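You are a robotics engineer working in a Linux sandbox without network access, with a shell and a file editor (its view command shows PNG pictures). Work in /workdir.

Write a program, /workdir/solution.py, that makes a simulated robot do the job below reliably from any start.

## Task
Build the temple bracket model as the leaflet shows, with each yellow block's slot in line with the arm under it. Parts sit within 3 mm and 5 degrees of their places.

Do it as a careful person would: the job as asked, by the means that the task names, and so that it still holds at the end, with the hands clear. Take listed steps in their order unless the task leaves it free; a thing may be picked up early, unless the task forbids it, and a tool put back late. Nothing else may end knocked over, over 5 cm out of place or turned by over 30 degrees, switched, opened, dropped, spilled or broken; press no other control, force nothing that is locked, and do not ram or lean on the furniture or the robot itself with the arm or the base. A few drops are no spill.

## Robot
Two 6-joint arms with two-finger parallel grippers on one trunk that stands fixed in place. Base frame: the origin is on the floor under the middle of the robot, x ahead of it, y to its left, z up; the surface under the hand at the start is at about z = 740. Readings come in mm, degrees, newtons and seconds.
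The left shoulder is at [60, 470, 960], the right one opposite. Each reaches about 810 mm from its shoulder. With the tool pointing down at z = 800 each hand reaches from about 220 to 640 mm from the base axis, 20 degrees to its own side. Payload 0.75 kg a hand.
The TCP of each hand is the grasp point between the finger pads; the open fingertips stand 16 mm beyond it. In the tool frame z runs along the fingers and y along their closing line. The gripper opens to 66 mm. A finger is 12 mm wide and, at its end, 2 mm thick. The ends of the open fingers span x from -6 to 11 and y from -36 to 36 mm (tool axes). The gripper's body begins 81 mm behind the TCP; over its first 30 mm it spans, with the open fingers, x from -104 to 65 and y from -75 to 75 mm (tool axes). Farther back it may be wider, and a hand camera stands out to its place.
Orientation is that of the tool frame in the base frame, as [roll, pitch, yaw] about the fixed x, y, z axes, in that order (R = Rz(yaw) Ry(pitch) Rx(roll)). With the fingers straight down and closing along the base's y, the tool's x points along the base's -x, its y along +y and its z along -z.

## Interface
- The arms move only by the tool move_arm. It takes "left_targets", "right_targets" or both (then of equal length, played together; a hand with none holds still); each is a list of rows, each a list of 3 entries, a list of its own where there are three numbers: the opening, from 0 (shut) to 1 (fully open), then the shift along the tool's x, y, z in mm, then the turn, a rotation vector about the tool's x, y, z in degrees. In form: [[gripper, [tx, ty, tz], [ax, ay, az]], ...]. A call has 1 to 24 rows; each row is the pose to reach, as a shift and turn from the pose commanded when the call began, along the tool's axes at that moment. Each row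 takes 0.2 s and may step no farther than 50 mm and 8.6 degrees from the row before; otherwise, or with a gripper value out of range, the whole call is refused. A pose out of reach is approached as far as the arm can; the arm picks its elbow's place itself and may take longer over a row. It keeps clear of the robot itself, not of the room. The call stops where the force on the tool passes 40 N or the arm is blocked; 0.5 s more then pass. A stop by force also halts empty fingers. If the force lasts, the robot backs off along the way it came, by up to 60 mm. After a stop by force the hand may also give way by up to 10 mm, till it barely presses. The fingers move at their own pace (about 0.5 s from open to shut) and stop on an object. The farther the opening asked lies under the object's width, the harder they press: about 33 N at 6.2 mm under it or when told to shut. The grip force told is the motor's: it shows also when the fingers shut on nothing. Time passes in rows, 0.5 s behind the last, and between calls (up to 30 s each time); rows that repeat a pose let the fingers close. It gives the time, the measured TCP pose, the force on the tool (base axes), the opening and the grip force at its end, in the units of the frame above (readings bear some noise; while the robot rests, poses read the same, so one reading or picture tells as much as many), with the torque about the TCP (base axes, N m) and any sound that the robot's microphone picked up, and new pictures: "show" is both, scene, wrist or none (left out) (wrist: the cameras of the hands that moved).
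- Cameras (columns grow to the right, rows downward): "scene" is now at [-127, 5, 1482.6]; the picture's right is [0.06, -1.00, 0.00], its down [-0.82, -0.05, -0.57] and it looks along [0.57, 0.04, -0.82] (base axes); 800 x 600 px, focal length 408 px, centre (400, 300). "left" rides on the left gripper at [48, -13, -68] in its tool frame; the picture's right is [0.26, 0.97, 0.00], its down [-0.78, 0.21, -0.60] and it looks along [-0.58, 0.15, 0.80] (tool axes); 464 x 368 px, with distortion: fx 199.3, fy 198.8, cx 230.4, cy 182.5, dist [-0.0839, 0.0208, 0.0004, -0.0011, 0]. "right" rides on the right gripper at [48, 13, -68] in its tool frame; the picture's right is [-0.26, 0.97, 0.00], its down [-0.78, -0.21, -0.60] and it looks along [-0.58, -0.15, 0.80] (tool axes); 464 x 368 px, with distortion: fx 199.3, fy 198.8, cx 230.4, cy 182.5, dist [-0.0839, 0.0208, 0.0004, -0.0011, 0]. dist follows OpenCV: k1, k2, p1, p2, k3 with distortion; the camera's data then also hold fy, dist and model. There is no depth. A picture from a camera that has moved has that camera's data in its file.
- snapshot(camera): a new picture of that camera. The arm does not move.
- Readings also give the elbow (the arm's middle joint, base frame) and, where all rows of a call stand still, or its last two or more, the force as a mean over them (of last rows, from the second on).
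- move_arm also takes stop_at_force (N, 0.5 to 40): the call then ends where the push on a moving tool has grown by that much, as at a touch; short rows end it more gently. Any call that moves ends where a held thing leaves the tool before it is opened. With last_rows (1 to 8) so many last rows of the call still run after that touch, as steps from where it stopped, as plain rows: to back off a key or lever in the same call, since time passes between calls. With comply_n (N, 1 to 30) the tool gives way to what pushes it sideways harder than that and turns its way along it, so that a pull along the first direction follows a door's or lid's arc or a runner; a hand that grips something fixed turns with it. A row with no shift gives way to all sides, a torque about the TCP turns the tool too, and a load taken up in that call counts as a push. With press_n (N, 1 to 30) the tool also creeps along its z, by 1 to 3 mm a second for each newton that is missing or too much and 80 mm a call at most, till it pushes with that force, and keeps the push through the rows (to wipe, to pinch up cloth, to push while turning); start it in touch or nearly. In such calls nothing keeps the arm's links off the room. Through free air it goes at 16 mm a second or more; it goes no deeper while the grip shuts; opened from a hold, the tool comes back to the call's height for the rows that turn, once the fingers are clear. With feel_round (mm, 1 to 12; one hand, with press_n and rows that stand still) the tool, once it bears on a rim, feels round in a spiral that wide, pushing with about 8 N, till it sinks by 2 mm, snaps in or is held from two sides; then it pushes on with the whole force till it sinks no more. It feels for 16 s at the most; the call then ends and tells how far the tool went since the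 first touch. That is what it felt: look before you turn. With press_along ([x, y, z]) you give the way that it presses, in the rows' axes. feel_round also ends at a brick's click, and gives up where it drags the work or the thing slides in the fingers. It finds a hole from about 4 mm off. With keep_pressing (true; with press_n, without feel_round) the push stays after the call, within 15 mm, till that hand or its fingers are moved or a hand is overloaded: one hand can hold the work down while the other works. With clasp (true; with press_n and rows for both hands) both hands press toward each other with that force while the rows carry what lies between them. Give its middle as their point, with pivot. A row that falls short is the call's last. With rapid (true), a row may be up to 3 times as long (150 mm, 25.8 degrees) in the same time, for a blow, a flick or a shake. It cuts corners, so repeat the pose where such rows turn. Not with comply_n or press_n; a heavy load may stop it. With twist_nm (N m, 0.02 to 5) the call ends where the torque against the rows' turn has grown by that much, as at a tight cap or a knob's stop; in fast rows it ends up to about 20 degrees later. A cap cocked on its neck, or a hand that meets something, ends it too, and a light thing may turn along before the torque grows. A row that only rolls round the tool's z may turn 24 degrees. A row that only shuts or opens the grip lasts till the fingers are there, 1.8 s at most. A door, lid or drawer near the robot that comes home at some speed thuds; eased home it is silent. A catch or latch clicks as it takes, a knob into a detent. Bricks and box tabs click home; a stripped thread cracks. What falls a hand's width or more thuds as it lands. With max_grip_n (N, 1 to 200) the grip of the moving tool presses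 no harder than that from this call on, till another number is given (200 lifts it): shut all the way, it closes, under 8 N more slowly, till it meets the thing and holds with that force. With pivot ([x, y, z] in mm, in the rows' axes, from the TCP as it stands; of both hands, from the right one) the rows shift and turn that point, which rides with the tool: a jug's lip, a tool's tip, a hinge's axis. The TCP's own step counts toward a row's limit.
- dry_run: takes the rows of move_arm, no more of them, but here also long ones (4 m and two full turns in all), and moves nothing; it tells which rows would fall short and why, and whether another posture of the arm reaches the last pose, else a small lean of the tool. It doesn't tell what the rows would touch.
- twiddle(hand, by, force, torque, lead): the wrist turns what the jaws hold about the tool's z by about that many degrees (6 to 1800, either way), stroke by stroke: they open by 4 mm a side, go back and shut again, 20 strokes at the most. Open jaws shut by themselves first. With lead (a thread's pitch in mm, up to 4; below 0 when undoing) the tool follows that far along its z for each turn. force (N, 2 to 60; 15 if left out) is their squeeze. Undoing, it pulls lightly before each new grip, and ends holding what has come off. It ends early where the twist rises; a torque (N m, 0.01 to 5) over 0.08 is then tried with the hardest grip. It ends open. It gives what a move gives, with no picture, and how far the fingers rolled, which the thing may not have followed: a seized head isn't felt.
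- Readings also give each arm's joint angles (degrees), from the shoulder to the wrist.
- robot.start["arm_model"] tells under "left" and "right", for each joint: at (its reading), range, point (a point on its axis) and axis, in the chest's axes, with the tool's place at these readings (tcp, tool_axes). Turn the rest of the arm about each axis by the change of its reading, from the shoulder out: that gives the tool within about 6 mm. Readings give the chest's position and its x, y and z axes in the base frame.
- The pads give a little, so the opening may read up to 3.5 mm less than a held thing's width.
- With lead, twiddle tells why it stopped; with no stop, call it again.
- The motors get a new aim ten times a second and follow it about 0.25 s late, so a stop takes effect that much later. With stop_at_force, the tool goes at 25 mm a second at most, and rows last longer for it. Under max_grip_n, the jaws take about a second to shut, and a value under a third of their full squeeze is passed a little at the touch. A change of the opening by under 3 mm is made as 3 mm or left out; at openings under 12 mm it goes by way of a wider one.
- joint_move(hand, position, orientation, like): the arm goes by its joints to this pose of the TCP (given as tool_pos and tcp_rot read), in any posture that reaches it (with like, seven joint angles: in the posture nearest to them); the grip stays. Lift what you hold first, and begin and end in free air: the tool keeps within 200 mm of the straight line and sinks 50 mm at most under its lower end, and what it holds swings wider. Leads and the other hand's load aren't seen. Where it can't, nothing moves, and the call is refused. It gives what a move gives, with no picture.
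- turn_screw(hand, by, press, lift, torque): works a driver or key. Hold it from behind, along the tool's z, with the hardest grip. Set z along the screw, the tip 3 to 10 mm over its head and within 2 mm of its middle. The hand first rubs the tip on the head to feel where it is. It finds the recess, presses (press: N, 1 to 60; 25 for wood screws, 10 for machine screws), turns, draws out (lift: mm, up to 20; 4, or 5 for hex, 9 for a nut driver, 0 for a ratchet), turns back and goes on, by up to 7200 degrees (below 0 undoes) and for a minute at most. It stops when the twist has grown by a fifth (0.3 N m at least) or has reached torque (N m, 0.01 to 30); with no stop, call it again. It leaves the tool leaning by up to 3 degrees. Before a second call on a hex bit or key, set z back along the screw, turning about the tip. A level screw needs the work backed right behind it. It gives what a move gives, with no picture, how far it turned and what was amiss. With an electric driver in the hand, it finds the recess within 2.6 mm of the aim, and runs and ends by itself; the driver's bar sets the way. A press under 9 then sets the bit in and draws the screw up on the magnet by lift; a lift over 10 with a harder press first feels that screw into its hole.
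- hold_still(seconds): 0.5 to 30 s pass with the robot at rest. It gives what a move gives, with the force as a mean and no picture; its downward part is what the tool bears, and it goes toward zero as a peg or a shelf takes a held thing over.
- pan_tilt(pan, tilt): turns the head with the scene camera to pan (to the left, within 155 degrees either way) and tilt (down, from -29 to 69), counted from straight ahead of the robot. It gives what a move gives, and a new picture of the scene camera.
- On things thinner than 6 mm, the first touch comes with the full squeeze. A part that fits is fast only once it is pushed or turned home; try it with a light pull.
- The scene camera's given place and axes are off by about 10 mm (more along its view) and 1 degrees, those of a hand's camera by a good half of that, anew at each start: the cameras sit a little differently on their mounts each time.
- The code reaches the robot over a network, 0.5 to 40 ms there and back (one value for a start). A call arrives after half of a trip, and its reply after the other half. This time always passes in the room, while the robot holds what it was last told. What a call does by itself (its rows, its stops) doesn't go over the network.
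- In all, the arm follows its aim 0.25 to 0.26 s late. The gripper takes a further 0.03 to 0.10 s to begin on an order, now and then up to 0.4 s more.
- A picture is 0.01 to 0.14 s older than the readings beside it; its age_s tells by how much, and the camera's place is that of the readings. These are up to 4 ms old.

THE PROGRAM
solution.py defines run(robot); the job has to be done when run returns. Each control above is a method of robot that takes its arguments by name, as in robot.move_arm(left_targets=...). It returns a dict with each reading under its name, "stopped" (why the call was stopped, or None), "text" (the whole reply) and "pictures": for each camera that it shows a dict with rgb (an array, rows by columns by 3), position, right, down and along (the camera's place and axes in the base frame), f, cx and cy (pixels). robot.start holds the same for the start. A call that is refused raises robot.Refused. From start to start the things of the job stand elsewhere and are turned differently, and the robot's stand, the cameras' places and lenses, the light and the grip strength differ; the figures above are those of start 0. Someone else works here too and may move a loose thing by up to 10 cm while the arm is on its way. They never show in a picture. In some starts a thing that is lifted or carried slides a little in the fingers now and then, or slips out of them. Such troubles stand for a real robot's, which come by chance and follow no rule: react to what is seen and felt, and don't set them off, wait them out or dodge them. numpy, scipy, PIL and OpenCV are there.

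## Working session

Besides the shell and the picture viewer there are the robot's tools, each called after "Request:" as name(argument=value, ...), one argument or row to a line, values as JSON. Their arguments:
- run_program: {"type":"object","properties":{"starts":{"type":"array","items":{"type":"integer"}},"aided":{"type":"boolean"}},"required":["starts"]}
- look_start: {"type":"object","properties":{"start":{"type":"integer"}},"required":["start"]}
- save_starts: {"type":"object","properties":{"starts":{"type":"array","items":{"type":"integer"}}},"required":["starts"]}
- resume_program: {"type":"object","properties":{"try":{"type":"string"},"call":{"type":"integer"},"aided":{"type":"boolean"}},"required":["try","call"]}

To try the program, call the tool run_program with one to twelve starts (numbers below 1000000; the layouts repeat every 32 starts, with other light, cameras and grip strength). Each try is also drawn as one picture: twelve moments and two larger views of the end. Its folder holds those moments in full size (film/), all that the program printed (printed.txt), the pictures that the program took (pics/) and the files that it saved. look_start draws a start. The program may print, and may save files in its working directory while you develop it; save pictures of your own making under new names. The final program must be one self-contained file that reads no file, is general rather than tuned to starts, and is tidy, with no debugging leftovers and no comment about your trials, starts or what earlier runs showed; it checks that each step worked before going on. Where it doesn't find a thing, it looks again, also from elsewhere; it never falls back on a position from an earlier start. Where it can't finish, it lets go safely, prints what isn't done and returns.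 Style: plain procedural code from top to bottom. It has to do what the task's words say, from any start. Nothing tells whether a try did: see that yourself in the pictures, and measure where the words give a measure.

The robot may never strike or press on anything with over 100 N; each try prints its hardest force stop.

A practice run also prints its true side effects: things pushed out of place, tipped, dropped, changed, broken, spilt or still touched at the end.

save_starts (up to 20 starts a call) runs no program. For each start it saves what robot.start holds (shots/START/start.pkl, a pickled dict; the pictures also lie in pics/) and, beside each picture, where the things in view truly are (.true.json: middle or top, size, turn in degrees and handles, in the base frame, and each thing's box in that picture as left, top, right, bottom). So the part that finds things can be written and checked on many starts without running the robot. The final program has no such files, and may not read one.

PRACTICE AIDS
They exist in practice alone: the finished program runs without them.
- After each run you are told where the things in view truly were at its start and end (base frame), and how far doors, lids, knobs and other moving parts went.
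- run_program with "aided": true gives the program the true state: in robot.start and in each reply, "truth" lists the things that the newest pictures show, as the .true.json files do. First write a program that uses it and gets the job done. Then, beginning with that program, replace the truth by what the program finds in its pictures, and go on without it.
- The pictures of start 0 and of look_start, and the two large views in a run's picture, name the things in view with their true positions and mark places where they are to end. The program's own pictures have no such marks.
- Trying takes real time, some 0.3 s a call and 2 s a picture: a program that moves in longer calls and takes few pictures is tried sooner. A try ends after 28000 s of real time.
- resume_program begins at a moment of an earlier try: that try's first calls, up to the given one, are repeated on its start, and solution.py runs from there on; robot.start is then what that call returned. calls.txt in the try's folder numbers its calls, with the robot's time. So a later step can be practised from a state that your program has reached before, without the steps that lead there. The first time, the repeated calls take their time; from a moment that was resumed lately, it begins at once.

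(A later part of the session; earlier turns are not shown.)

```bash
cd /workdir && ls && wc -l src/*.py && cat dev/mk.sh && cat src/p0.py
```

```text
dev
pics
runs
shots
solution.py
src
src_c5
src_c6
start0
  339 src/p0.py
  396 src/p1.py
  226 src/p2.py
  269 src/p3.py
  248 src/p4.py
  142 src/p5.py
  194 src/p6.py
 1814 total
#!/bin/bash
cd /workdir; cat src/p*.py > solution.py
[ "$1" != final ] && cat dev/wrap.py >> solution.py
[ -n "$2" ] && echo "$2" >> solution.py
python3 -c "exec(open('solution.py').read())" && wc -l solution.py
"""Builds the temple bracket model with two arms.

The program keeps a map of solids (WORLD): the parts, the base, the leaflet and the two hands. Every picture
of a hand camera is explained by fitting the edges of these solids, which also tells where the hands truly
are. Lengths are in mm, angles in degrees, and a pose is a 4 x 4 matrix.
"""
import itertools

import cv2
import numpy as np
from scipy.linalg import block_diag
from scipy.spatial import ConvexHull
from scipy.spatial.transform import Rotation

TABLE = 740.0
HANDS = ('left', 'right')
WORLD = {}


# ---------------------------------------------------------------- poses

def pose(shift=(0, 0, 0), turn=(0, 0, 0)):
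    """A pose from a shift and a rotation vector or matrix."""
    T = np.eye(4)
    T[:3, 3] = shift
    T[:3, :3] = cv2.Rodrigues(np.radians(np.array(turn, float)))[0] if np.ndim(turn) == 1 else turn
    return T


def yawed(angle):
    return pose(turn=(0, 0, angle))


def pitched(angle):
    return pose(turn=(0, angle, 0))


def raised(T, height):
    return pose((0, 0, height)) @ T


def inverse(T):
    return pose(-T[:3, :3].T @ T[:3, 3], T[:3, :3].T)


def apply(T, points):
    return np.asarray(points, float) @ T[:3, :3].T + T[:3, 3]


def as_vector(T):
    return np.r_[T[:3, 3], Rotation.from_matrix(T[:3, :3]).as_rotvec(degrees=True)]


def as_pose(vector):
    return pose(vector[:3], vector[3:])


def length(vector):
    return np.linalg.norm(vector, axis=-1)


def first(entry):
    return entry[0]


# ---------------------------------------------------------------- shapes, each a union of convex pieces

def loft(*levels):
    """Corners of rectangles, each given as (z, half width) or as (z, x from, x to, y from, y to)."""
    corners = []
    for z, *sides in levels:
        x0, x1, y0, y1 = sides if len(sides) == 4 else (-sides[0], sides[0]) * 2
        corners += [(x0, y0, z), (x1, y0, z), (x1, y1, z), (x0, y1, z)]
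    return np.array(corners, float)


def box(x0, x1, y0, y1, z0, z1):
    return loft((z0, x0, x1, y0, y1), (z1, x0, x1, y0, y1))


def around(piece, count):
    return [apply(yawed(360 / count * k), piece) for k in range(count)]


def plate(half, radius, height):
    corner = [(half - radius * (1 - np.cos(a)), half - radius * (1 - np.sin(a)), z)
              for a in (0, np.pi / 4, np.pi / 2) for z in (0, height)]
    return np.vstack(around(corner, 4))


def arm_pieces(half, notch_on_top):
    notch = [(9.65, 20), (8.35, 18.7), (8.35, 0)] if notch_on_top else [(8.35, 20), (8.35, 1.3), (9.65, 0)]
    side = [(half - 23.3, 0), (half - 13.7, 1.3), (half - 5.7, 4.4), (half, 11), (half, 20)] + notch
    wing = np.array([(x, y, z) for y in (-8, 8) for x, z in side])
    peg = loft((20, 3.5), (24.7, 3.5), (26, 2.2)) + (half - 12, 0, 0)
    return around(wing, 2) + around(peg, 2) + [box(-8.35, 8.35, -8, 8, *((0, 10) if notch_on_top else (10, 20)))]


def solid(pieces, colour=None, pitch=1.2):
    """Face planes and sample points along the edges of a shape."""
    planes, points, along, normals = [], [], [], []
    for corners in pieces:
        faces = ConvexHull(corners).equations
        faces = faces[np.unique(faces.round(4) + 0.0, axis=0, return_index=True)[1]]
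        planes.append(faces)
        touches = abs(corners @ faces[:, :3].T + faces[:, 3]) < 1e-3
        for i, j in itertools.combinations(range(len(corners)), 2):
            shared = faces[touches[i] & touches[j], :3]
            if len(shared) >= 2:
                edge = corners[j] - corners[i]
                count = int(np.ceil(length(edge) / pitch))
                points += [corners[i] + edge * (k + 0.5) / count for k in range(count)]
                along += [edge / length(edge)] * count
                normals += [shared[:2]] * count
    corners = np.vstack(pieces)
    low, high = corners.min(0), corners.max(0)
    return dict(pieces=pieces, colour=colour, planes=planes, points=np.array(points), along=np.array(along),
                normals=np.array(normals), rank=np.arange(len(points)) * 0.618 % 1, low=low, high=high,
                skin=np.vstack([corners, points[::4]]), middle=(low + high) / 2, radius=length(high - low) / 2)


BASE_TOP, HOLDER_TOP, COLUMN_FOOT, COLUMN_TOP = 27.3, 21.3, 16.4, 77.0
ARM_HALVES = {'short': 52, 'middle': 84, 'long': 116}
PARTS = {'column': 1, 'capital': 1, 'block': 12,
         **{f'{size} {colour}': 1 for size in ARM_HALVES for colour in ('blue', 'green')}}
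FINGERTIP = np.array([(-2.6, 0, 16), (7.3, 0, 16), (-2.6, 1.8, 16), (7.3, 1.8, 16),
                      (-19.2, 4.6, -30), (14.0, 4.6, -30), (-19.2, 22.2, -30), (16.4, 22.2, -30)])
FINGER_ROOT = loft((-30, -19.2, 17, 4.6, 23), (-40, -23, 19.5, 5.5, 28), (-81, -34, 19.5, 9, 30))
SHAPES = {
    'base': solid([plate(55, 5, 8.5), loft((8.5, 32.3), (BASE_TOP, 26.4))], 'grey'),
    'holder': solid([plate(28, 5.5, 3), box(-16.2, 16.2, -16.2, 16.2, 3, HOLDER_TOP)], 'grey'),
    'column': solid([loft((0, 8.9), (1.5, 10.4), (COLUMN_FOOT, 10.4)),
                     np.vstack(around([(18, 0, COLUMN_FOOT), (16.55, 0, 76), (15.8, 0, COLUMN_TOP)], 32)),
                     loft((COLUMN_TOP, 7), (86.5, 7), (88, 5.5))], 'red'),
    'capital': solid([loft((0, 17), (12, 24), (17, 24))] + around(
        loft((17, 8.35, 24, 8.35, 24), (27.5, 8.35, 24, 8.35, 24), (29, 9.85, 24, 9.85, 24)), 4), 'orange'),
    'block': solid([loft((0, 10.5), (6.5, 14), (10, 14))] + around(
        loft((10, -14, 14, 8.35, 14), (16.5, -14, 14, 8.35, 14), (18, -14, 14, 9.85, 14)), 2), 'yellow'),
    **{f'{size} {colour}': solid(arm_pieces(half, colour == 'blue'), colour)
       for size, half in ARM_HALVES.items() for colour in ('blue', 'green')},
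    'leaflet': solid([loft((0, -8, 190, -220, 220), (6, -8, 190, -220, 220), (265, 143, 160, -220, 220))], pitch=3),
    'table': solid([box(100, 1100, -800, 800, -30, 0)], pitch=100),
    'finger +': solid([FINGERTIP, FINGER_ROOT], pitch=0.8),
    'finger -': solid([FINGERTIP * (1, -1, 1), FINGER_ROOT * (1, -1, 1)], pitch=0.8),
    'fingertips': solid([(FINGERTIP + (0, 33, 0)) * (1, side, 1) for side in (1, -1)], 'dark', 0.8),
    'palm': solid([box(-42, 36, -80, 80, -135, -77), box(-113, -42, -28, 28, -155, -77),
                   box(-35, 35, -42, 42, -230, -135)], pitch=2.5),
    'camera': solid([box(-16, 16, -16, 16, -30, 3)], pitch=1.5),
    'forearm': solid([box(-32, 32, -32, 32, -300, 0)], pitch=3),
}
SHAPES['fingertips']['rank'][SHAPES['fingertips']['points'][:, 2] < -24] = np.inf


def symmetries(kind):
    return [yawed(angle) for angle in range(0, 360, 90 if kind in ('column', 'capital') else 180)]


def rests(kind):
    """The ways in which a part can lie on the table, upright first."""
    tilts = {'block': (61.7, 90), 'capital': (59.7, 90), 'column': (91.4,)}.get(kind, (90,))
    turns = {'block': (0, 90), 'column': range(0, 90, 15)}.get(kind, (0,))
    tipped = [pose(turn=(tilt, 0, 0)) @ yawed(turn) for tilt in tilts for turn in turns]
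    return [np.eye(4)] + tipped + [pose(turn=(180, 0, 0))] * (kind != 'column')


def aligned(T, own, axis):
    """T, turned just enough for the nearest of its `own` directions to lie along an axis of its frame."""
    directions = own @ T[:3, :3].T
    cross = np.cross(directions[directions[:, axis].argmax()], np.eye(3)[axis])
    turn = cross * np.degrees(np.arcsin(length(cross))) / max(length(cross), 1e-9)
    return pose(T[:3, 3], pose(turn=turn)[:3, :3] @ T[:3, :3])


def levelled(kind, T):
    """T with the part lying flat on the table."""
    T = aligned(T, np.array([(rest @ turn)[2, :3] for rest in rests(kind) for turn in symmetries(kind)]), 2)
    return raised(T, TABLE - apply(T, SHAPES[kind]['skin'])[:, 2].min())


def is_upright(T):
    return T[2, 2] > 0.9


def grip_width(kind, grasp):
    """How wide a part is between the fingers, with the tool at pose `grasp` on it."""
    widths = {'column': 34, 'capital': 48, 'block': 28 * abs(grasp[:2, 1]).sum()}
    return widths.get(kind, 20 if abs(grasp[2, 1]) > 0.7 else 16)


def gap(movers, obstacles, enough):
    """The least distance between two lists of (shape, pose), or `enough` where it is larger."""
    middles = np.array([apply(T, shape['middle']) for shape, T in obstacles])
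    radii = np.array([shape['radius'] for shape, _ in obstacles])
    least = enough
    for mover, where in movers:
        apart = length(middles - apply(where, mover['middle'])) - radii - mover['radius']
        for obstacle, T in itertools.compress(obstacles, apart < least):
            between = inverse(T) @ where
            for one, other, M in ((mover, obstacle, between), (obstacle, mover, inverse(between))):
                points = apply(M, one['skin'])
                points = points[((points > other['low'] - least) & (points < other['high'] + least)).all(1)]
                if len(points):
                    least = min(least, *((points @ f[:, :3].T + f[:, 3]).max(1).min() for f in other['planes']))
                if least < 0:
                    return least
    return least


# ---------------------------------------------------------------- the arms' geometry

UPPER_ARM, FOREARM, WRIST = 305.9, 300.0, 199.8
JOINT_LOW = np.array([-170, -85, 9, -165, 10, -168])
JOINT_HIGH = np.array([170, 80.3, 155, 165, 121, 168])
DOWN = pitched(180)
HAND_OUTLINE = np.vstack([loft((16, -6, 11, -36, 36), (-30, -20, 17, -55, 55), (-81, -42, 36, -75, 75)),
                          box(-104, 65, -25, 25, -125, -81), box(30, 65, -25, 25, -81, -55),
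                          box(-36, 36, -40, 40, -165, -140)])


def forearm_pose(hand, joints):
    return (pose(WORLD[hand]['shoulder'], (0, 0, joints[0])) @ pitched(joints[1])
            @ pose((0, 0, UPPER_ARM), (0, joints[2], 0)) @ pose((0, 0, FOREARM), (0, 0, joints[3])))


def forward(hand, joints):
    """The tool's pose at these joint angles, as the robot reads it."""
    return forearm_pose(hand, joints) @ pitched(joints[4]) @ pose((0, 0, WRIST), (0, 0, joints[5]))


def backward(hand, T):
    """The joint angles for a read pose; out of reach, the elbow comes out straight."""
    wrist = apply(T, (0, 0, -WRIST)) - WORLD[hand]['shoulder']
    bend = np.arccos(np.clip((wrist @ wrist - UPPER_ARM ** 2 - FOREARM ** 2) / (2 * UPPER_ARM * FOREARM), -1, 1))
    lean = (np.arctan2(length(wrist[:2]), wrist[2])
            - np.arctan2(FOREARM * np.sin(bend), UPPER_ARM + FOREARM * np.cos(bend)))
    waist, lean, bend = np.degrees([np.arctan2(wrist[1], wrist[0]), lean, bend])
    M = (yawed(waist) @ pitched(lean + bend))[:3, :3].T @ T[:3, :3]
    last = np.arctan2(M[1, 2], M[0, 2]), np.arccos(np.clip(M[2, 2], -1, 1)), np.arctan2(M[2, 1], -M[2, 0])
    return np.r_[waist, lean, bend, np.degrees(last)]


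def true_tool(hand, joints, offset=0):
    """Where the tool truly is. An arm's 15 errors: six at its joints, three at its shoulder, six at its tool."""
    error = WORLD[hand]['error'] + offset
    return pose(error[6:9]) @ forward(hand, joints + error[:6]) @ as_pose(error[9:])


def joints_for(hand, T):
    """The joint readings at which the tool is truly at T."""
    error = WORLD[hand]['error']
    return backward(hand, pose(-error[6:9]) @ T @ inverse(as_pose(error[9:]))) - error[:6]


def meets_trunk(hand, joints, points=HAND_OUTLINE):
    """Whether points that ride on the tool come too close to the robot's own body."""
    x, _, z = apply(forward(hand, joints), points).T
    return ((x < 184) & (z < 853)).any()


def strain(hand, T):
    """How awkward a tool pose is for an arm; infinite where it can't be reached."""
    joints = joints_for(hand, T)
    room = np.minimum(joints - JOINT_LOW, JOINT_HIGH - joints)
    if room.min() < 0 or meets_trunk(hand, joints):
        return np.inf
    return (np.maximum(0, 1 - room / (20, 8, 31, 120, 25, 40)) ** 2).sum()


# ---------------------------------------------------------------- the map

def add_thing(kind, on, home, play, name=None):
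    """Enters a thing that rests at pose `home` on another one (None: the table), give or take `play`.

    On the table and in a hand the play counts along their axes, elsewhere along the thing's own.
    """
    name = name or next(n for n in (f'{kind} {k}' for k in itertools.count(1)) if n not in WORLD)
    axes = np.kron(np.eye(2), home[:3, :3] if on is None or on in HANDS else np.eye(3))
    WORLD[name] = dict(kind=kind, shape=SHAPES[kind], on=on, home=home, offset=np.zeros(6),
                       doubt=axes.T @ np.diag(np.square(play) + 1e-6) @ axes)
    return name


def table_play(shift, turn):
    return shift, shift, 0.15, 0.15, 0.15, turn


def pose_of(name, extra=0):
    if name is None:
        return np.eye(4)
    thing = WORLD[name]
    if name in HANDS:
        return true_tool(name, thing['joints'], thing['offset'] + extra)
    return pose_of(thing['on']) @ thing['home'] @ as_pose(thing['offset'] + extra)


def lineage(name):
    """A thing and all that carries it."""
    return [] if name is None else [name] + lineage(WORLD[name]['on'])


def things():
    return [name for name in WORLD if name not in HANDS]


def held_by(hand):
    return [name for name in things() if WORLD[name]['on'] == hand]


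def loose_parts():
    return [name for name in things() if WORLD[name]['on'] is None and WORLD[name]['kind'] in PARTS]


def forget(part):
    """Takes a part out of the map, with all that it carries, unless a hand holds it."""
    if WORLD[part]['on'] not in HANDS:
        for name in [name for name in things() if part in lineage(name)]:
            del WORLD[name]


def bodies_of(names):
    return [(WORLD[name]['shape'], pose_of(name)) for name in names]


def gripper_bodies(hand, T, width):
    """Fingers, palm and camera with the tool at T."""
    return [(SHAPES['finger +'], T @ pose((0, width / 2, 0))), (SHAPES['finger -'], T @ pose((0, -width / 2, 0))),
            (SHAPES['palm'], T), (SHAPES['camera'], T @ WORLD[hand]['mount'])]


def hand_bodies(hand, T=None, width=None):
    """Gripper and forearm with the tool at T (left out: as they are now)."""
    T = pose_of(hand) if T is None else T
    joints = joints_for(hand, T)
    forearm = T @ inverse(forward(hand, joints)) @ forearm_pose(hand, joints)
    return gripper_bodies(hand, T, width or WORLD[hand]['width']) + [(SHAPES['forearm'], forearm)]


def other_hand(hand):
    return HANDS[1 - HANDS.index(hand)]
```

```bash
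cd /workdir && cat src/p6.py
```

```text
# ---------------------------------------------------------------- building

SEAT_PLAY = {kind: {'column': (0.3, 0.3, 0.7, 0.4, 0.4, 1.2), 'capital': (0.3, 0.3, 0.7, 0.5, 0.5, 1.5),
                    'block': (0.3, 0.3, 0.3, 0.7, 0.7, 3)}.get(kind, (1.2, 0.4, 0.4, 0.5, 0.6, 0.7)) for kind in PARTS}


def leaflet_steps():
    """Name, kind, carrier, pose on the carrier, and the depth by which the part sinks into its joint."""
    steps = [('the column', 'column', 'base', pose((0, 0, BASE_TOP - COLUMN_FOOT)), COLUMN_FOOT),
             ('the capital', 'capital', 'the column', pose((0, 0, COLUMN_TOP)), 11)]
    below = None
    for size, half in ARM_HALVES.items():
        for colour, heading in (('blue', 90), ('green', 0)):
            joint = (f'the {below} {colour}', pose((0, 0, 30))) if below else ('the capital', pose((0, 0, 17), (0, 0, heading)))
            steps.append((f'the {size} {colour}', f'{size} {colour}', *joint, 10 if colour == 'green' else 8 if below else 12))
        for end, colour, side in (('far', 'green', 1), ('right', 'blue', -1), ('left', 'blue', 1), ('near', 'green', -1)):
            steps.append((f'the {end} block on the {size} {colour}', 'block', f'the {size} {colour}',
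                          pose((side * (half - 12), 0, 20)), 6))
        below = size
    return steps


def steps_left():
    return [step for step in leaflet_steps() if not WORLD.get(step[0], {}).get('seated')]


def misfit(part, seat):
    """How far a part is off its seat: sideways at its joints, in height, and in angle."""
    span = max(0, WORLD[part]['shape']['high'][0] - 30)
    off = inverse(seat) @ pose_of(part)
    shifts = apply(off, [(span, 0, 0), (-span, 0, 0)]) - [(span, 0, 0), (-span, 0, 0)]
    return abs(shifts[:, :2]).max(), off[2, 3], length(as_vector(off)[3:])


def squared(T):
    """T, turned about the column till its sides run parallel to the base's."""
    base = pose_of('base')
    on_base = inverse(base) @ T
    return base @ yawed(45 - (np.degrees(np.arctan2(on_base[1, 0], on_base[0, 0])) + 45) % 90) @ on_base


def watch(robot, part, seat):
    """Brings the free hand to where its camera shows an arm's seat from the side, since the hand that holds
    the arm sees only along it. Gives the hands to look with."""
    hand = WORLD[part]['on']
    if WORLD[part]['shape']['colour'] in ('blue', 'green'):
        busy = [body for height in (0, 45, 80) for body in hand_bodies(hand, raised(tool_for(part, seat), height), 30)]
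        for helper, T in viewpoints([other_hand(hand)], apply(seat, (0, 0, 18)), 120, (55, 45, 65), busy):
            if abs(T[:3, 1] @ seat[:3, 0]) > 0.7:
                WORLD[helper]['opening'] = FULL_OPENING
                travel(robot, helper, T)
                return [hand, helper] if agrees(look(robot, [helper]), part, 0.5) else [hand]
    return [hand]


def insert(robot, part, carrier, home, depth):
    """Lines a held part up over its joint and lowers it in, looking after each move. Gives the hands that looked.

    The model gives way to a push of a newton, so the hand goes only a little beyond where the part stops. A part
    that stops on the chamfers of its joint slides home when it is let go; only a green arm would tip off them.
    The joints have play, so a part that has entered is used to turn the model square.
    """
    green = WORLD[part]['shape']['colour'] == 'green'
    hover = 24 if green else depth + 4
    tilt = 0.45 + 40 / WORLD[part]['shape']['radius']
    hand = WORLD[part]['on']
    travel(robot, hand, pulled_in(hand, raised(tool_for(part, pose_of(carrier) @ home), hover + 18)))
    see_held(robot, [hand], part)
    hands = watch(robot, part, pose_of(carrier) @ home)
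    rest, before, stalls, corrections = None, np.inf, 0, 0
    for _ in range(36):
        seat = pose_of(carrier) @ home
        side, height, angle = misfit(part, seat)
        rest = seat if rest is None or height > depth + 1.5 else rest
        level = pose_of(part)[2, 3] - rest[2, 3]
        stalls = stalls + 1 if height > before - 1 else 0
        blocked = stalls >= 2 or height - level > 2.5
        entered = height < depth - 2.5
        if height < 2.5 or blocked and entered:
            if corrections == 4 or misfit(part, squared(rest))[0] < 0.9:
                return hands
            corrections += 1
            nudge(robot, part, raised(squared(rest), max(level, 1)), (0.5, 2, tilt / 2), free=False)
        elif blocked and not green and side < 1.4 and height < depth - 0.3:
            return hands
        elif not blocked and entered:
            nudge(robot, part, raised(squared(rest), max(0.5, level - 7)), (0.7, 1.5, tilt), free=False)
            before = height
        elif not blocked and side < (1.5 if height < depth + 1 else 1) and angle < 1.5 * tilt and height < hover + 4:
            nudge(robot, part, raised(rest, max(depth - 4, level - 9)), (0.7, 1.5, tilt), free=False)
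            before = height
        else:
            settle(robot, part, raised(rest, hover if height > hover - 6 else depth + 4), (0.7, 2.5, tilt))
            before = np.inf
        see_held(robot, hands, part)
    raise Setback(f'the {part} does not go into its joint')


def seated(robot, hands, name):
    """Whether a part that was just let go sits in its place. If not, the map shows it as it lies."""
    thing = WORLD[name]
    play, thing['doubt'] = thing['doubt'], np.diag(np.square([3, 3, 4, 8, 8, 8.0]))
    found = agrees(look(robot, hands, name), name)
    for attempt in range(3):
        side, height, angle = misfit(name, pose_of(thing['on']) @ thing['home'])
        if found and side < 1.8 and abs(height) < 2.5 and angle < 4:
            thing.update(doubt=play, seated=True)
            return True
        if attempt == 2 or found and (attempt or len(hands) == 2):
            break
        picture = view(robot, HANDS, apply(pose_of(name), thing['shape']['middle']), attempt)
        found = picture and agrees(explain([picture], name), name)
    if not found:
        forget(name)
        raise Setback(f'{name} is not seen in its place')
    return False


def make_room(robot):
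    """Moves the parts that the growing model would hem in to open spots, as soon as there are any."""
    for part in loose_parts():
        kind = WORLD[part]['kind']
        due = [step for step in steps_left() if step[1] == kind]
        if due and kind != steps_left()[0][1] and is_upright(pose_of(part)) and hemmed_in(part, due[0]):
            picks = cheapest(holds(kind, pose_of(part), bodies_besides(part)), 3)
            later = [(0, hand, cheapest(upright_styles(kind), 1)[0][1]) for hand in HANDS]
            for cost, moves in plan_relay(part, picks, later, 22, model_before(due[-1])):
                if cost < picks[0][0] + 1.5:
                    carry(robot, part, moves)


def build_step(robot, name, kind, carrier, home, depth):
    candidates = [name] if name in WORLD else sorted(
        (n for n in things() if WORLD[n]['kind'] == kind and 'base' not in lineage(n)),
        key=lambda n: (not hemmed_in(n, leaflet_steps()[-1]), length(pose_of(n)[:2, 3] - pose_of('base')[:2, 3])))
    if not candidates:
        raise Setback(f'no {kind} was found')
    for _ in range(6):
        part = carry(robot, *plan(candidates, pose_of(carrier) @ home))
        if WORLD[part]['on'] in HANDS:
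            hands = insert(robot, part, carrier, home, depth)
            part = release(robot, part, carrier, pose_of(carrier) @ home, SEAT_PLAY[kind], name)
            if seated(robot, hands, name):
                TRIED.clear()
                return
        candidates = [part]
    raise Setback(f'{name} does not stay in its place')


def work(robot):
    """Takes stock and makes the steps that are left. Tells whether none was left."""
    free_hands(robot)
    if 'base' not in WORLD:
        find_fixtures(robot)
    for hand in HANDS:
        if not WORLD[hand]['known']:
            find_bearings(robot, hand)
    find_parts(robot)
    steps = steps_left()
    for step in steps:
        make_room(robot)
        build_step(robot, *step)
    return not steps


def let_go(robot):
    """Ends with the hands empty and, if they can get there, at the sides."""
    for _ in range(3):
        try:
            return free_hands(robot)
        except (Setback, robot.Refused) as setback:
            print(setback)
    for hand in HANDS:
        robot.move_arm(**{hand + '_targets': [[0.9, [0, 0, 0], [0, 0, 0]]] * 3})


def run(robot):
    for record in (WORLD, GAINS, TRIED, SHUNNED):
        record.clear()
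    for hand in HANDS:
        enter_hand(hand, robot.start)
    add_thing('table', None, pose((0, 0, TABLE)), np.zeros(6), 'table')
    rounds = []
    while rounds.count(len(steps_left())) < 8:
        rounds.append(len(steps_left()))
        try:
            if work(robot):
                break
        except (Setback, robot.Refused) as setback:
            print(f'{setback}; looking again')
    let_go(robot)
    print('not done: ' + ', '.join(step[0] for step in steps_left()) if steps_left() else 'the model is built')
```

```bash
cd /workdir && cat src/p1.py
```

```text
# ---------------------------------------------------------------- pictures

COLOURS = ['yellow', 'orange', 'red', 'green', 'blue', 'grey', 'dark', None]
GLARE = 0.15  # what an edge counts for when gloss hides its colour
WOOD = np.array([1, 0.805, 0.535])  # the table's colour in white light
GAINS = {}


def given_camera(picture):
    axes = Rotation.from_matrix(np.c_[picture['right'], picture['down'], picture['along']]).as_matrix()
    return pose(picture['position'], axes)


def camera_of(picture):
    hand = picture['camera']
    return pose_of(hand) @ WORLD[hand]['mount'] if hand in HANDS else given_camera(picture)


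def project(picture, points):
    """Pixels of points given in the camera's frame."""
    x, y = (points[..., k] / np.maximum(points[..., 2], 1) for k in (0, 1))
    k1, k2, p1, p2 = picture['dist'][:4]
    r = np.minimum(x * x + y * y, 3)
    scale = 1 + k1 * r + k2 * r * r
    return np.stack([(x * scale + 2 * p1 * x * y + p2 * (r + 2 * x * x)) * picture['f'] + picture['cx'],
                     (y * scale + 2 * p2 * x * y + p1 * (r + 2 * y * y)) * picture['fy'] + picture['cy']], -1)


def in_frame(picture, pixels):
    return ((pixels > 3) & (pixels < np.array(picture['rgb'].shape[1::-1]) - 4)).all(1)


def rays(picture, pixels):
    matrix = np.array([[picture['f'], 0, picture['cx']], [0, picture['fy'], picture['cy']], [0, 0, 1]], float)
    flat = cv2.undistortPoints(np.array(pixels, float).reshape(-1, 1, 2), matrix, np.array(picture['dist']))[:, 0]
    return np.c_[flat, np.ones(len(flat))]


def on_level(picture, pixel, z):
    """The point at height z that a pixel shows."""
    camera = camera_of(picture)
    ray = camera[:3, :3] @ rays(picture, [pixel])[0]
    return camera[:3, 3] + ray * (z - camera[2, 3]) / min(ray[2], -1e-3)


def sample(image, pixels):
    return cv2.remap(image, pixels[..., 0].astype('f4'), pixels[..., 1].astype('f4'), cv2.INTER_LINEAR,
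                     borderMode=cv2.BORDER_REPLICATE)


def prepared(picture, camera):
    """Adds to a picture how well each pixel matches each of the COLOURS, from 0 to 1."""
    def above(value, limit, width=0.08):
        return np.clip((value - limit) / width + 0.5, 0, 1)

    image = (picture['rgb'] * GAINS.get(camera, 1)).astype('f4')
    r, g, b = cv2.split(cv2.GaussianBlur(image, (0, 0), 0.7))
    bright = np.maximum(np.maximum(r, g), b) + 10
    red, warm = (r - g) / bright, (g - b) / bright
    matches = [above(warm, 0.40) * above(red, -0.05) * above(-red, -0.36),
               above(red, 0.32) * above(warm, 0.12) * above(-warm, -0.46),
               above(red, 0.16) * above(np.minimum(0.4 * red, 0.15) - warm, 0),
               above(-red, 0.09) * above(warm, 0.02),
               above(-warm, 0.13),
               above(-red - warm, -0.24) * above(red, -0.12) * above(warm, -0.13),
               above(-bright / np.median(bright[:130]), -0.62, 0.15),
               np.zeros_like(bright)]
    return {'fy': picture['f'], 'dist': np.zeros(5), **picture, 'camera': camera, 'image': image,
            'matches': np.array(matches, 'f4')}


def balanced(picture):
    """Learns a camera's colour cast from a picture that shows much of the table, and takes it out."""
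    points = apply(inverse(camera_of(picture)), list(itertools.product(range(280, 680, 8), range(-400, 400, 8), [TABLE])))
    pixels = project(picture, points[points[:, 2] > length(points) / 2])
    colours = sample(picture['rgb'], pixels[None, in_frame(picture, pixels)])[0] + 1.0
    wood = colours[(colours[:, 0] > np.maximum(1.25 * colours[:, 2], 80)) & (colours[:, 0] < 252)]
    if len(wood) > 50:
        GAINS[picture['camera']] = WOOD * np.median(wood[:, :1] / wood, 0)
    return prepared(picture, picture['camera'])


def snapshot(robot, camera):
    return prepared(robot.snapshot(camera=camera)['pictures'][camera], camera)


def seen_bodies(picture, leading=()):
    """All bodies in the camera's frame, those of the named things first."""
    names = list(leading) + [name for name in things() if name not in leading]
    bodies = bodies_of(names)
    for hand in HANDS:
        if hand != picture['camera']:
            bodies += hand_bodies(hand)
        elif 'fingertips' not in names:
            bodies += hand_bodies(hand)[:2]
    to_camera = inverse(camera_of(picture))
    return [(shape, to_camera @ T) for shape, T in bodies]


def cast(bodies, directions):
    """Depth, body number and face normal of what each ray meets first."""
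    depth, who = np.full(len(directions), 1e4), np.full(len(directions), -1)
    normal = np.zeros((len(directions), 3))
    unit = directions / length(directions)[:, None]
    for number, (shape, T) in enumerate(bodies):
        middle = apply(T, shape['middle'])
        beside = middle @ middle - shape['radius'] ** 2
        near = np.nonzero(unit @ middle > np.sqrt(beside))[0] if beside > 0 else np.arange(len(unit))
        origin, local = inverse(T)[:3, 3], T[:3, :3].T @ directions[near].T + 1e-9
        low, high = (shape['low'] - origin)[:, None] / local, (shape['high'] - origin)[:, None] / local
        inside = np.minimum(low, high).max(0) < np.maximum(low, high).min(0)
        near, local = near[inside], local[:, inside]
        for faces in shape['planes'] if len(near) else ():
            rate = faces[:, :3] @ local
            meets = -(faces[:, :3] @ origin + faces[:, 3])[:, None] / rate
            entries = np.where(rate < 0, meets, -1e9)
            entry = entries.max(0)
            hit = (entry < np.where(rate > 0, meets, 1e9).min(0)) & (entry > 1) & (entry < depth[near])
            depth[near[hit]], who[near[hit]] = entry[hit], number
            normal[near[hit]] = faces[entries[:, hit].argmax(0), :3] @ T[:3, :3].T
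    return depth, who, normal


def silhouette(picture, shape, T):
    """A mask of the shape at pose T in the camera's frame."""
    mask = np.zeros(picture['image'].shape[:2], 'u1')
    for piece in shape['pieces']:
        outline = cv2.convexHull(project(picture, apply(T, piece)).clip(-4000, 4000).astype('f4'))
        cv2.fillConvexPoly(mask, (outline * 16).astype('i4'), 1, shift=4)
    return mask


def visible_edges(picture, bodies, count):
    """Points on the edges of the first `count` bodies that the picture should show, with the colours beside them.

    An edge that runs close to another one is trusted less.
    """
    samples = []
    for number, (shape, T) in enumerate(bodies[:count]):
        facing = (shape['normals'] * (inverse(T)[:3, 3] - shape['points'])[:, None]).sum(2) > 0
        sharp = shape['normals'].prod(1).sum(1) < 0.9
        points, along = apply(T, shape['points']), shape['along'] @ T[:3, :3].T
        depth = np.maximum(points[:, 2:], 1)
        tangent = (along - points / depth * along[:, 2:])[:, :2]
        keep = (((facing[:, 0] != facing[:, 1]) | (sharp & facing[:, 0]))
                & (shape['rank'] * depth[:, 0] < 100 * length(tangent)) & (depth[:, 0] > 20)
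                & in_frame(picture, project(picture, points)))
        samples.append(np.c_[points, along, tangent, np.full(len(points), number)][keep])
    points, along, tangent, owner = np.split(np.vstack(samples), (3, 6, 8), 1)
    owner = owner[:, 0].astype(int)
    across = np.c_[-tangent[:, 1], tangent[:, 0], 0 * owner] / length(tangent)[:, None] / picture['f']
    beside = np.vstack([points / points[:, 2:] + pixels * across for pixels in (-0.03, 0.03, -2.2, 2.2)])
    depth, who, normal = (a.reshape((4, len(points)) + a.shape[1:]) for a in cast(bodies, beside))
    behind = depth[:2] - points[:, 2]
    real = ((behind.min(0) > -0.4) & ((abs(behind) < 0.6) & (who[:2] == owner)).any(0)
            & ((who[0] != who[1]) | ((normal[0] * normal[1]).sum(1) < 0.9) | (behind.max(0) > 2)))
    colour = np.array([COLOURS.index(shape['colour']) for shape, _ in bodies] + [len(COLOURS) - 1])[who]
    outline = (colour[0] != colour[1]) & (colour[2:] == colour[:2]).all(0)
    plain = ((who[2:] == who[:2]) & (((normal[2:] * normal[:2]).sum(2) > 0.9) | (who[:2] < 0))).all(0)
    keep = real & (outline | plain)
    return points[keep], along[keep], owner[keep], colour[:2, keep], outline[keep], np.where(plain, 1, 0.2)[keep]


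def find_edges(picture, pixels, across, colour, outline, reach):
    """How far across each expected edge the picture has one, how clear that is, and how well its colours fit."""
    steps = np.arange(-reach - 3, reach + 3.01, 0.5)
    line = pixels[:, None] + steps[None, :, None] * across[:, None]
    sideways = across[:, None, ::-1] * (1, -1)
    profile = sum(sample(picture['image'], line + k * sideways) for k in (-1.3, 0, 1.3)) / 3
    slope = length(profile[:, 7:-5] - profile[:, 5:-7] + profile[:, 8:-4] - profile[:, 4:-8]) / 2
    steps = steps[6:-6]
    match = np.zeros((2,) + line.shape[:2], 'f4')
    for side in (0, 1):
        for number in np.unique(colour[side]):
            match[side, colour[side] == number] = sample(picture['matches'][number], line[colour[side] == number])
    before, after = match[:, :, 2:-10], match[:, :, 10:-2]
    unknown = (colour == len(COLOURS) - 1)[:, :, None]
    border = (np.where(unknown[0], 1, before[0] * (1 - 0.8 * after[0]))
              * np.where(unknown[1], 1, after[1] * (1 - 0.8 * before[1])))
    fitting = np.where(outline[:, None], border, before[0] * after[1])
    peak = np.pad((slope[:, 1:-1] >= slope[:, 2:]) & (slope[:, 1:-1] > slope[:, :-2]), ((0, 0), (1, 1)))
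    score = peak * (GLARE + fitting) * slope / (slope + 25) * np.exp(-0.7 * (steps / reach) ** 2)
    each, best = np.arange(len(pixels)), score.argmax(1).clip(1, len(steps) - 2)
    a, b, c = (slope[each, best + k] for k in (-1, 0, 1))
    offset = steps[best] + np.clip(0.25 * (a - c) / np.minimum(a - 2 * b + c, -1e-6), -0.3, 0.3)
    return offset, (score.max(1) > 0) * b * b / (b * b + 14 ** 2), fitting[each, best]


def coarse_shift(picture, names, step=3):
    """By how many pixels the named things have to slide to cover their colours best."""
    rows, columns = picture['image'].shape[:2]
    grid = np.stack(np.meshgrid(np.arange(0, columns, step), np.arange(0, rows, step)), -1)
    bodies = seen_bodies(picture, names)
    directions = rays(picture, grid)
    who = cast(bodies[:len(names)], directions)[1].reshape(grid.shape[:2])
    fingers = [body for body in bodies if body[0] is SHAPES['finger +'] or body[0] is SHAPES['finger -']]
    hidden = cast(fingers, directions)[1].reshape(grid.shape[:2]) >= 0
    margin = (36 if WORLD[picture['camera']]['known'] else 75) // step
    total = -0.1 * (who >= 0).sum() * (np.mgrid[-margin:margin + 1, -margin:margin + 1] ** 2).sum(0) / margin ** 2
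    for colour in {shape['colour'] for shape, _ in bodies[:len(names)]}:
        mask = np.isin(who, [k for k in range(len(names)) if bodies[k][0]['colour'] == colour]).astype('f4')
        match = np.where(hidden, 0.4, picture['matches'][COLOURS.index(colour)][::step, ::step]).astype('f4')
        total += cv2.matchTemplate(np.pad(match, margin, constant_values=0.4),
                                   1.6 * mask - 0.6 * cv2.dilate(mask, np.ones((5, 5))), cv2.TM_CCORR)
    return step * (np.array(np.unravel_index(total.argmax(), total.shape))[::-1] - margin)


def likeliest_slip(picture, name):
    """The pose at which a part's edges meet most of the picture's, when it slides along the pads or the level."""
    shape, T = WORLD[name]['shape'], pose_of(name)
    points, along, *_, trust = visible_edges(picture, seen_bodies(picture, [name]), 1)
    if not len(points):
        return T
    to_right, to_bottom = np.gradient(cv2.GaussianBlur(picture['image'], (0, 0), 0.8), axis=(1, 0))
    coloured = GLARE + cv2.dilate(picture['matches'][COLOURS.index(shape['colour'])], np.ones((7, 7)))
    slopes = [length(to_bottom * np.cos(a) - to_right * np.sin(a)) for a in np.arange(8) * np.pi / 8]
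    edges = np.pad([cv2.GaussianBlur(coloured * s / (s + 5), (0, 0), 1.3) for s in slopes], ((0, 0), (1, 1), (1, 1)))
    tangent = project(picture, points + 0.05 * along) - project(picture, points)
    direction = np.round(np.arctan2(tangent[:, 1], tangent[:, 0]) * 8 / np.pi).astype(int) % 8
    carrier = WORLD[name]['on']
    plane = pose_of(carrier) @ pose(turn=(90, 0, 0)) if carrier in HANDS else pose(T[:3, 3])
    to_camera = inverse(camera_of(picture)) @ plane
    points = apply(inverse(to_camera), points)
    shifts = np.array([(x, y, 0) for x, y in itertools.product(np.arange(-9, 9.1, 0.75), repeat=2)])
    options = []
    for turn in np.arange(-8, 9) * (1.5 if carrier in HANDS or shape['radius'] < 50 else 0.6):
        slipped = apply(to_camera, apply(yawed(turn), points) + shifts[:, None])
        u, v = (project(picture, slipped.astype('f4')) + 1.5).astype(int).clip(0, np.array(edges.shape[:0:-1]) - 1).T
        score = trust @ edges[direction[:, None], v, u] * (1 - length(shifts) / 400 - abs(turn) / 400)
        options.append((score.max(), pose(shifts[score.argmax()], (0, 0, turn))))
    return plane @ max(options, key=first)[1] @ inverse(plane) @ T


# ---------------------------------------------------------------- fitting the map to pictures

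def edge_terms(picture, names, reach, slid):
    """For each named thing: how its edges' pixels follow its motion, how far they are off, and their weights."""
    points, along, owner, colour, outline, trust = visible_edges(picture, seen_bodies(picture, names), len(names))
    if not len(points):
        return []
    pixels = project(picture, points)
    tangent = project(picture, points + 0.05 * along) - pixels
    across = tangent[:, ::-1] * (-1, 1) / length(tangent)[:, None]
    if slid:
        offset = np.isin(owner, [names.index(name) for name in slid]) * (across @ coarse_shift(picture, slid))
        clear = fitting = np.isin(owner, [names.index(name) for name in slid]) * 1.0
    else:
        offset, clear, fitting = find_edges(picture, pixels, across, colour, outline, reach)
    camera = camera_of(picture)
    rate = np.stack([((project(picture, points + 0.02 * axis) - pixels) * across).sum(1) / 0.02
                     for axis in np.eye(3)], 1) @ camera[:3, :3].T
    rate = np.c_[rate, np.radians(np.cross(apply(camera, points), rate))]
    weight = clear * np.maximum(fitting, GLARE) * (trust if reach <= 3 else outline)
    counts = outline * trust * np.array([np.ones(len(clear)), np.maximum(clear * fitting > 0.08, 0.7 * (clear > 0.35))])
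    return [(name, picture['camera'], rate[mine], offset[mine], weight[mine], counts[:, mine])
            for name, mine in zip(names, owner == np.arange(len(names))[:, None]) if mine.any()]


def adjust(pictures, names, reaches, slid=(), still=False):
    """Shifts the named things, what carries them and the hands till their edges lie on those in the pictures.

    With `slid`, the first round slides those things onto their colours; with `still`, only the named things
    move. It returns for each thing how many outline points were expected, which share of them was found and
    the weight of all edges that agree, and for each hand the doubt that is left.
    """
    nodes = names if still else list(dict.fromkeys(
        n for name in [picture['camera'] for picture in pictures] + names for n in lineage(name)))
    sizes = [len(WORLD[name]['offset']) for name in nodes]
    span = {name: slice(end - size, end) for name, size, end in zip(nodes, sizes, np.cumsum(sizes))}
    motion = {name: np.zeros((6, sum(sizes))) for name in nodes + list(HANDS)}
    for name, size in zip(nodes, sizes):
        back = inverse(pose_of(name))
        own = np.array([as_vector(pose_of(name, 0.01 * unit) @ back) / 0.01 for unit in np.eye(size)]).T
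        for rider in nodes:
            if name in lineage(rider):
                motion[rider][:, span[name]] = own
    prior = block_diag(*[np.linalg.inv(WORLD[name]['doubt']) for name in nodes])
    for reach in reaches:
        terms = [term for picture in pictures for term in edge_terms(picture, names, reach, slid)]
        offsets = np.concatenate([WORLD[name]['offset'] for name in nodes])
        step = np.zeros(len(offsets))
        for narrowing in (3, 4.5, 6, 7.5):
            scale = max(0.4, reach / narrowing)
            stiffness, pull = prior.copy(), -prior @ offsets
            for name, camera, rate, offset, weight, _ in terms:
                A = motion[name] - motion[camera]
                miss = 0 if slid else offset - rate @ (A @ step)
                weighted = rate.T * (0.2 * weight / scale ** 2 / (1 + (miss / scale) ** 2) ** 1.5)
                stiffness += A.T @ (weighted @ rate) @ A
                pull += A.T @ (weighted @ offset)
            step = np.linalg.solve(stiffness, pull)
        for name in nodes:
            WORLD[name]['offset'] = WORLD[name]['offset'] + step[span[name]]
        slid = ()
    tally = {name: np.zeros(3) for name in names}
    for name, camera, rate, offset, weight, (expected, found) in terms:
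        close = abs(offset - rate @ ((motion[name] - motion[camera]) @ step)) < 0.9
        tally[name] += expected.sum(), found[close].sum(), weight[close].sum()
    doubt = np.linalg.inv(stiffness)
    return ({name: dict(expected=n, share=found / max(n, 1), support=total) for name, (n, found, total) in tally.items()},
            {name: doubt[span[name], span[name]] for name in nodes if name in HANDS})


def offsets_now():
    return {name: thing['offset'].copy() for name, thing in WORLD.items()}


def restore(offsets):
    for name in offsets.keys() & WORLD.keys():
        WORLD[name]['offset'] = offsets[name].copy()


def in_view(pictures):
    """The coloured things whose middle is near enough to one of the cameras and in front of it."""
    cameras = [inverse(camera_of(picture)) for picture in pictures]
    names = []
    for name in things():
        shape = WORLD[name]['shape']
        middles = [apply(camera @ pose_of(name), shape['middle']) for camera in cameras]
        if shape['colour'] and any(length(m) < 450 and m[2] + shape['radius'] > 0.55 * length(m) for m in middles):
            names.append(name)
    return names


def agrees(report, name, share=0.6):
    return name in report and report[name]['expected'] >= 12 and report[name]['share'] >= share


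def track(picture, name):
    """Fits one part alone, from where it is thought to be and from where it may have slipped to. A block on the
    table may also have its slot the other way."""
    thing = WORLD[name]
    slipped = as_vector(inverse(pose_of(thing['on']) @ thing['home']) @ likeliest_slip(picture, name))
    starts = [(1.02, thing['home'], thing['offset']), (1, thing['home'], slipped)]
    if thing['kind'] == 'block' and thing['on'] is None and is_upright(thing['home']):
        starts.append((0.85, pose_of(name) @ yawed(90), np.zeros(6)))
    fits = [(0, thing['home'], thing['offset'])]
    for bonus, thing['home'], thing['offset'] in starts:
        report = adjust([picture], [name], (3, 3, 2), still=True)[0][name]
        fits.append((bonus * report['support'] * (report['share'] > 0.45), thing['home'], thing['offset']))
    _, thing['home'], thing['offset'] = max(fits, key=first)
    if thing['on'] is None or thing['on'] in HANDS:
        accept_offset(name)


def accept_offset(name):
    """A loose or held part is from now on expected where it was fitted."""
    thing = WORLD[name]
    thing.update(home=thing['home'] @ as_pose(thing['offset']), offset=np.zeros(6))
    if thing['on'] is None:
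        thing['home'] = levelled(thing['kind'], thing['home'])


def explain(pictures, suspect=None):
    """Fits all that is in view. Where things don't agree with the pictures, it searches wider."""
    names = in_view(pictures)
    if not names:
        return {}
    carried = [name for name in names if WORLD[name]['on'] == pictures[0]['camera']]
    loose = [name for name in names if name in loose_parts()]
    for name in carried:
        track(pictures[0], name)
    kept = offsets_now()
    report, doubts = adjust(pictures, names, (9, 5, 3, 2))
    for group in ([name for name in names if name not in carried], [suspect] * (suspect in names)):
        if sum((report[name]['share'] - 0.7) * report[name]['expected'] for name in group) < 0:
            narrow = offsets_now()
            restore({name: kept[name] for name in group})
            second = adjust(pictures, names, (6, 12, 8, 5, 3, 2), group)
            if sum(r['support'] for r in second[0].values()) > 3 + sum(r['support'] for r in report.values()):
                report, doubts = second
            else:
                restore(narrow)
    strays = [name for name in names if name == suspect
              or name in loose and report[name]['expected'] > 40 and report[name]['share'] < 0.7]
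    for name in strays:
        track(pictures[0], name)
    if strays:
        report, doubts = adjust(pictures, names, (3, 2))
    if not any(agrees(report, name) for name in names if name not in carried):
        restore({name: offset for name, offset in kept.items() if name not in carried})
        doubts = {}
    for hand, doubt in doubts.items():
        state = WORLD[hand]
        state.update(error=state['error'] + state['offset'], offset=np.zeros(15),
                     doubt=doubt + np.diag(np.r_[np.zeros(9), 0.1 * TOOL_PLAY ** 2]))
    for name in carried + loose:
        WORLD[name]['offset'] = WORLD[name]['offset'] * (report[name]['share'] > 0.5)
        accept_offset(name)
    return report


def look(robot, hands, suspect=None):
    return explain([snapshot(robot, hand) for hand in hands], suspect)
```

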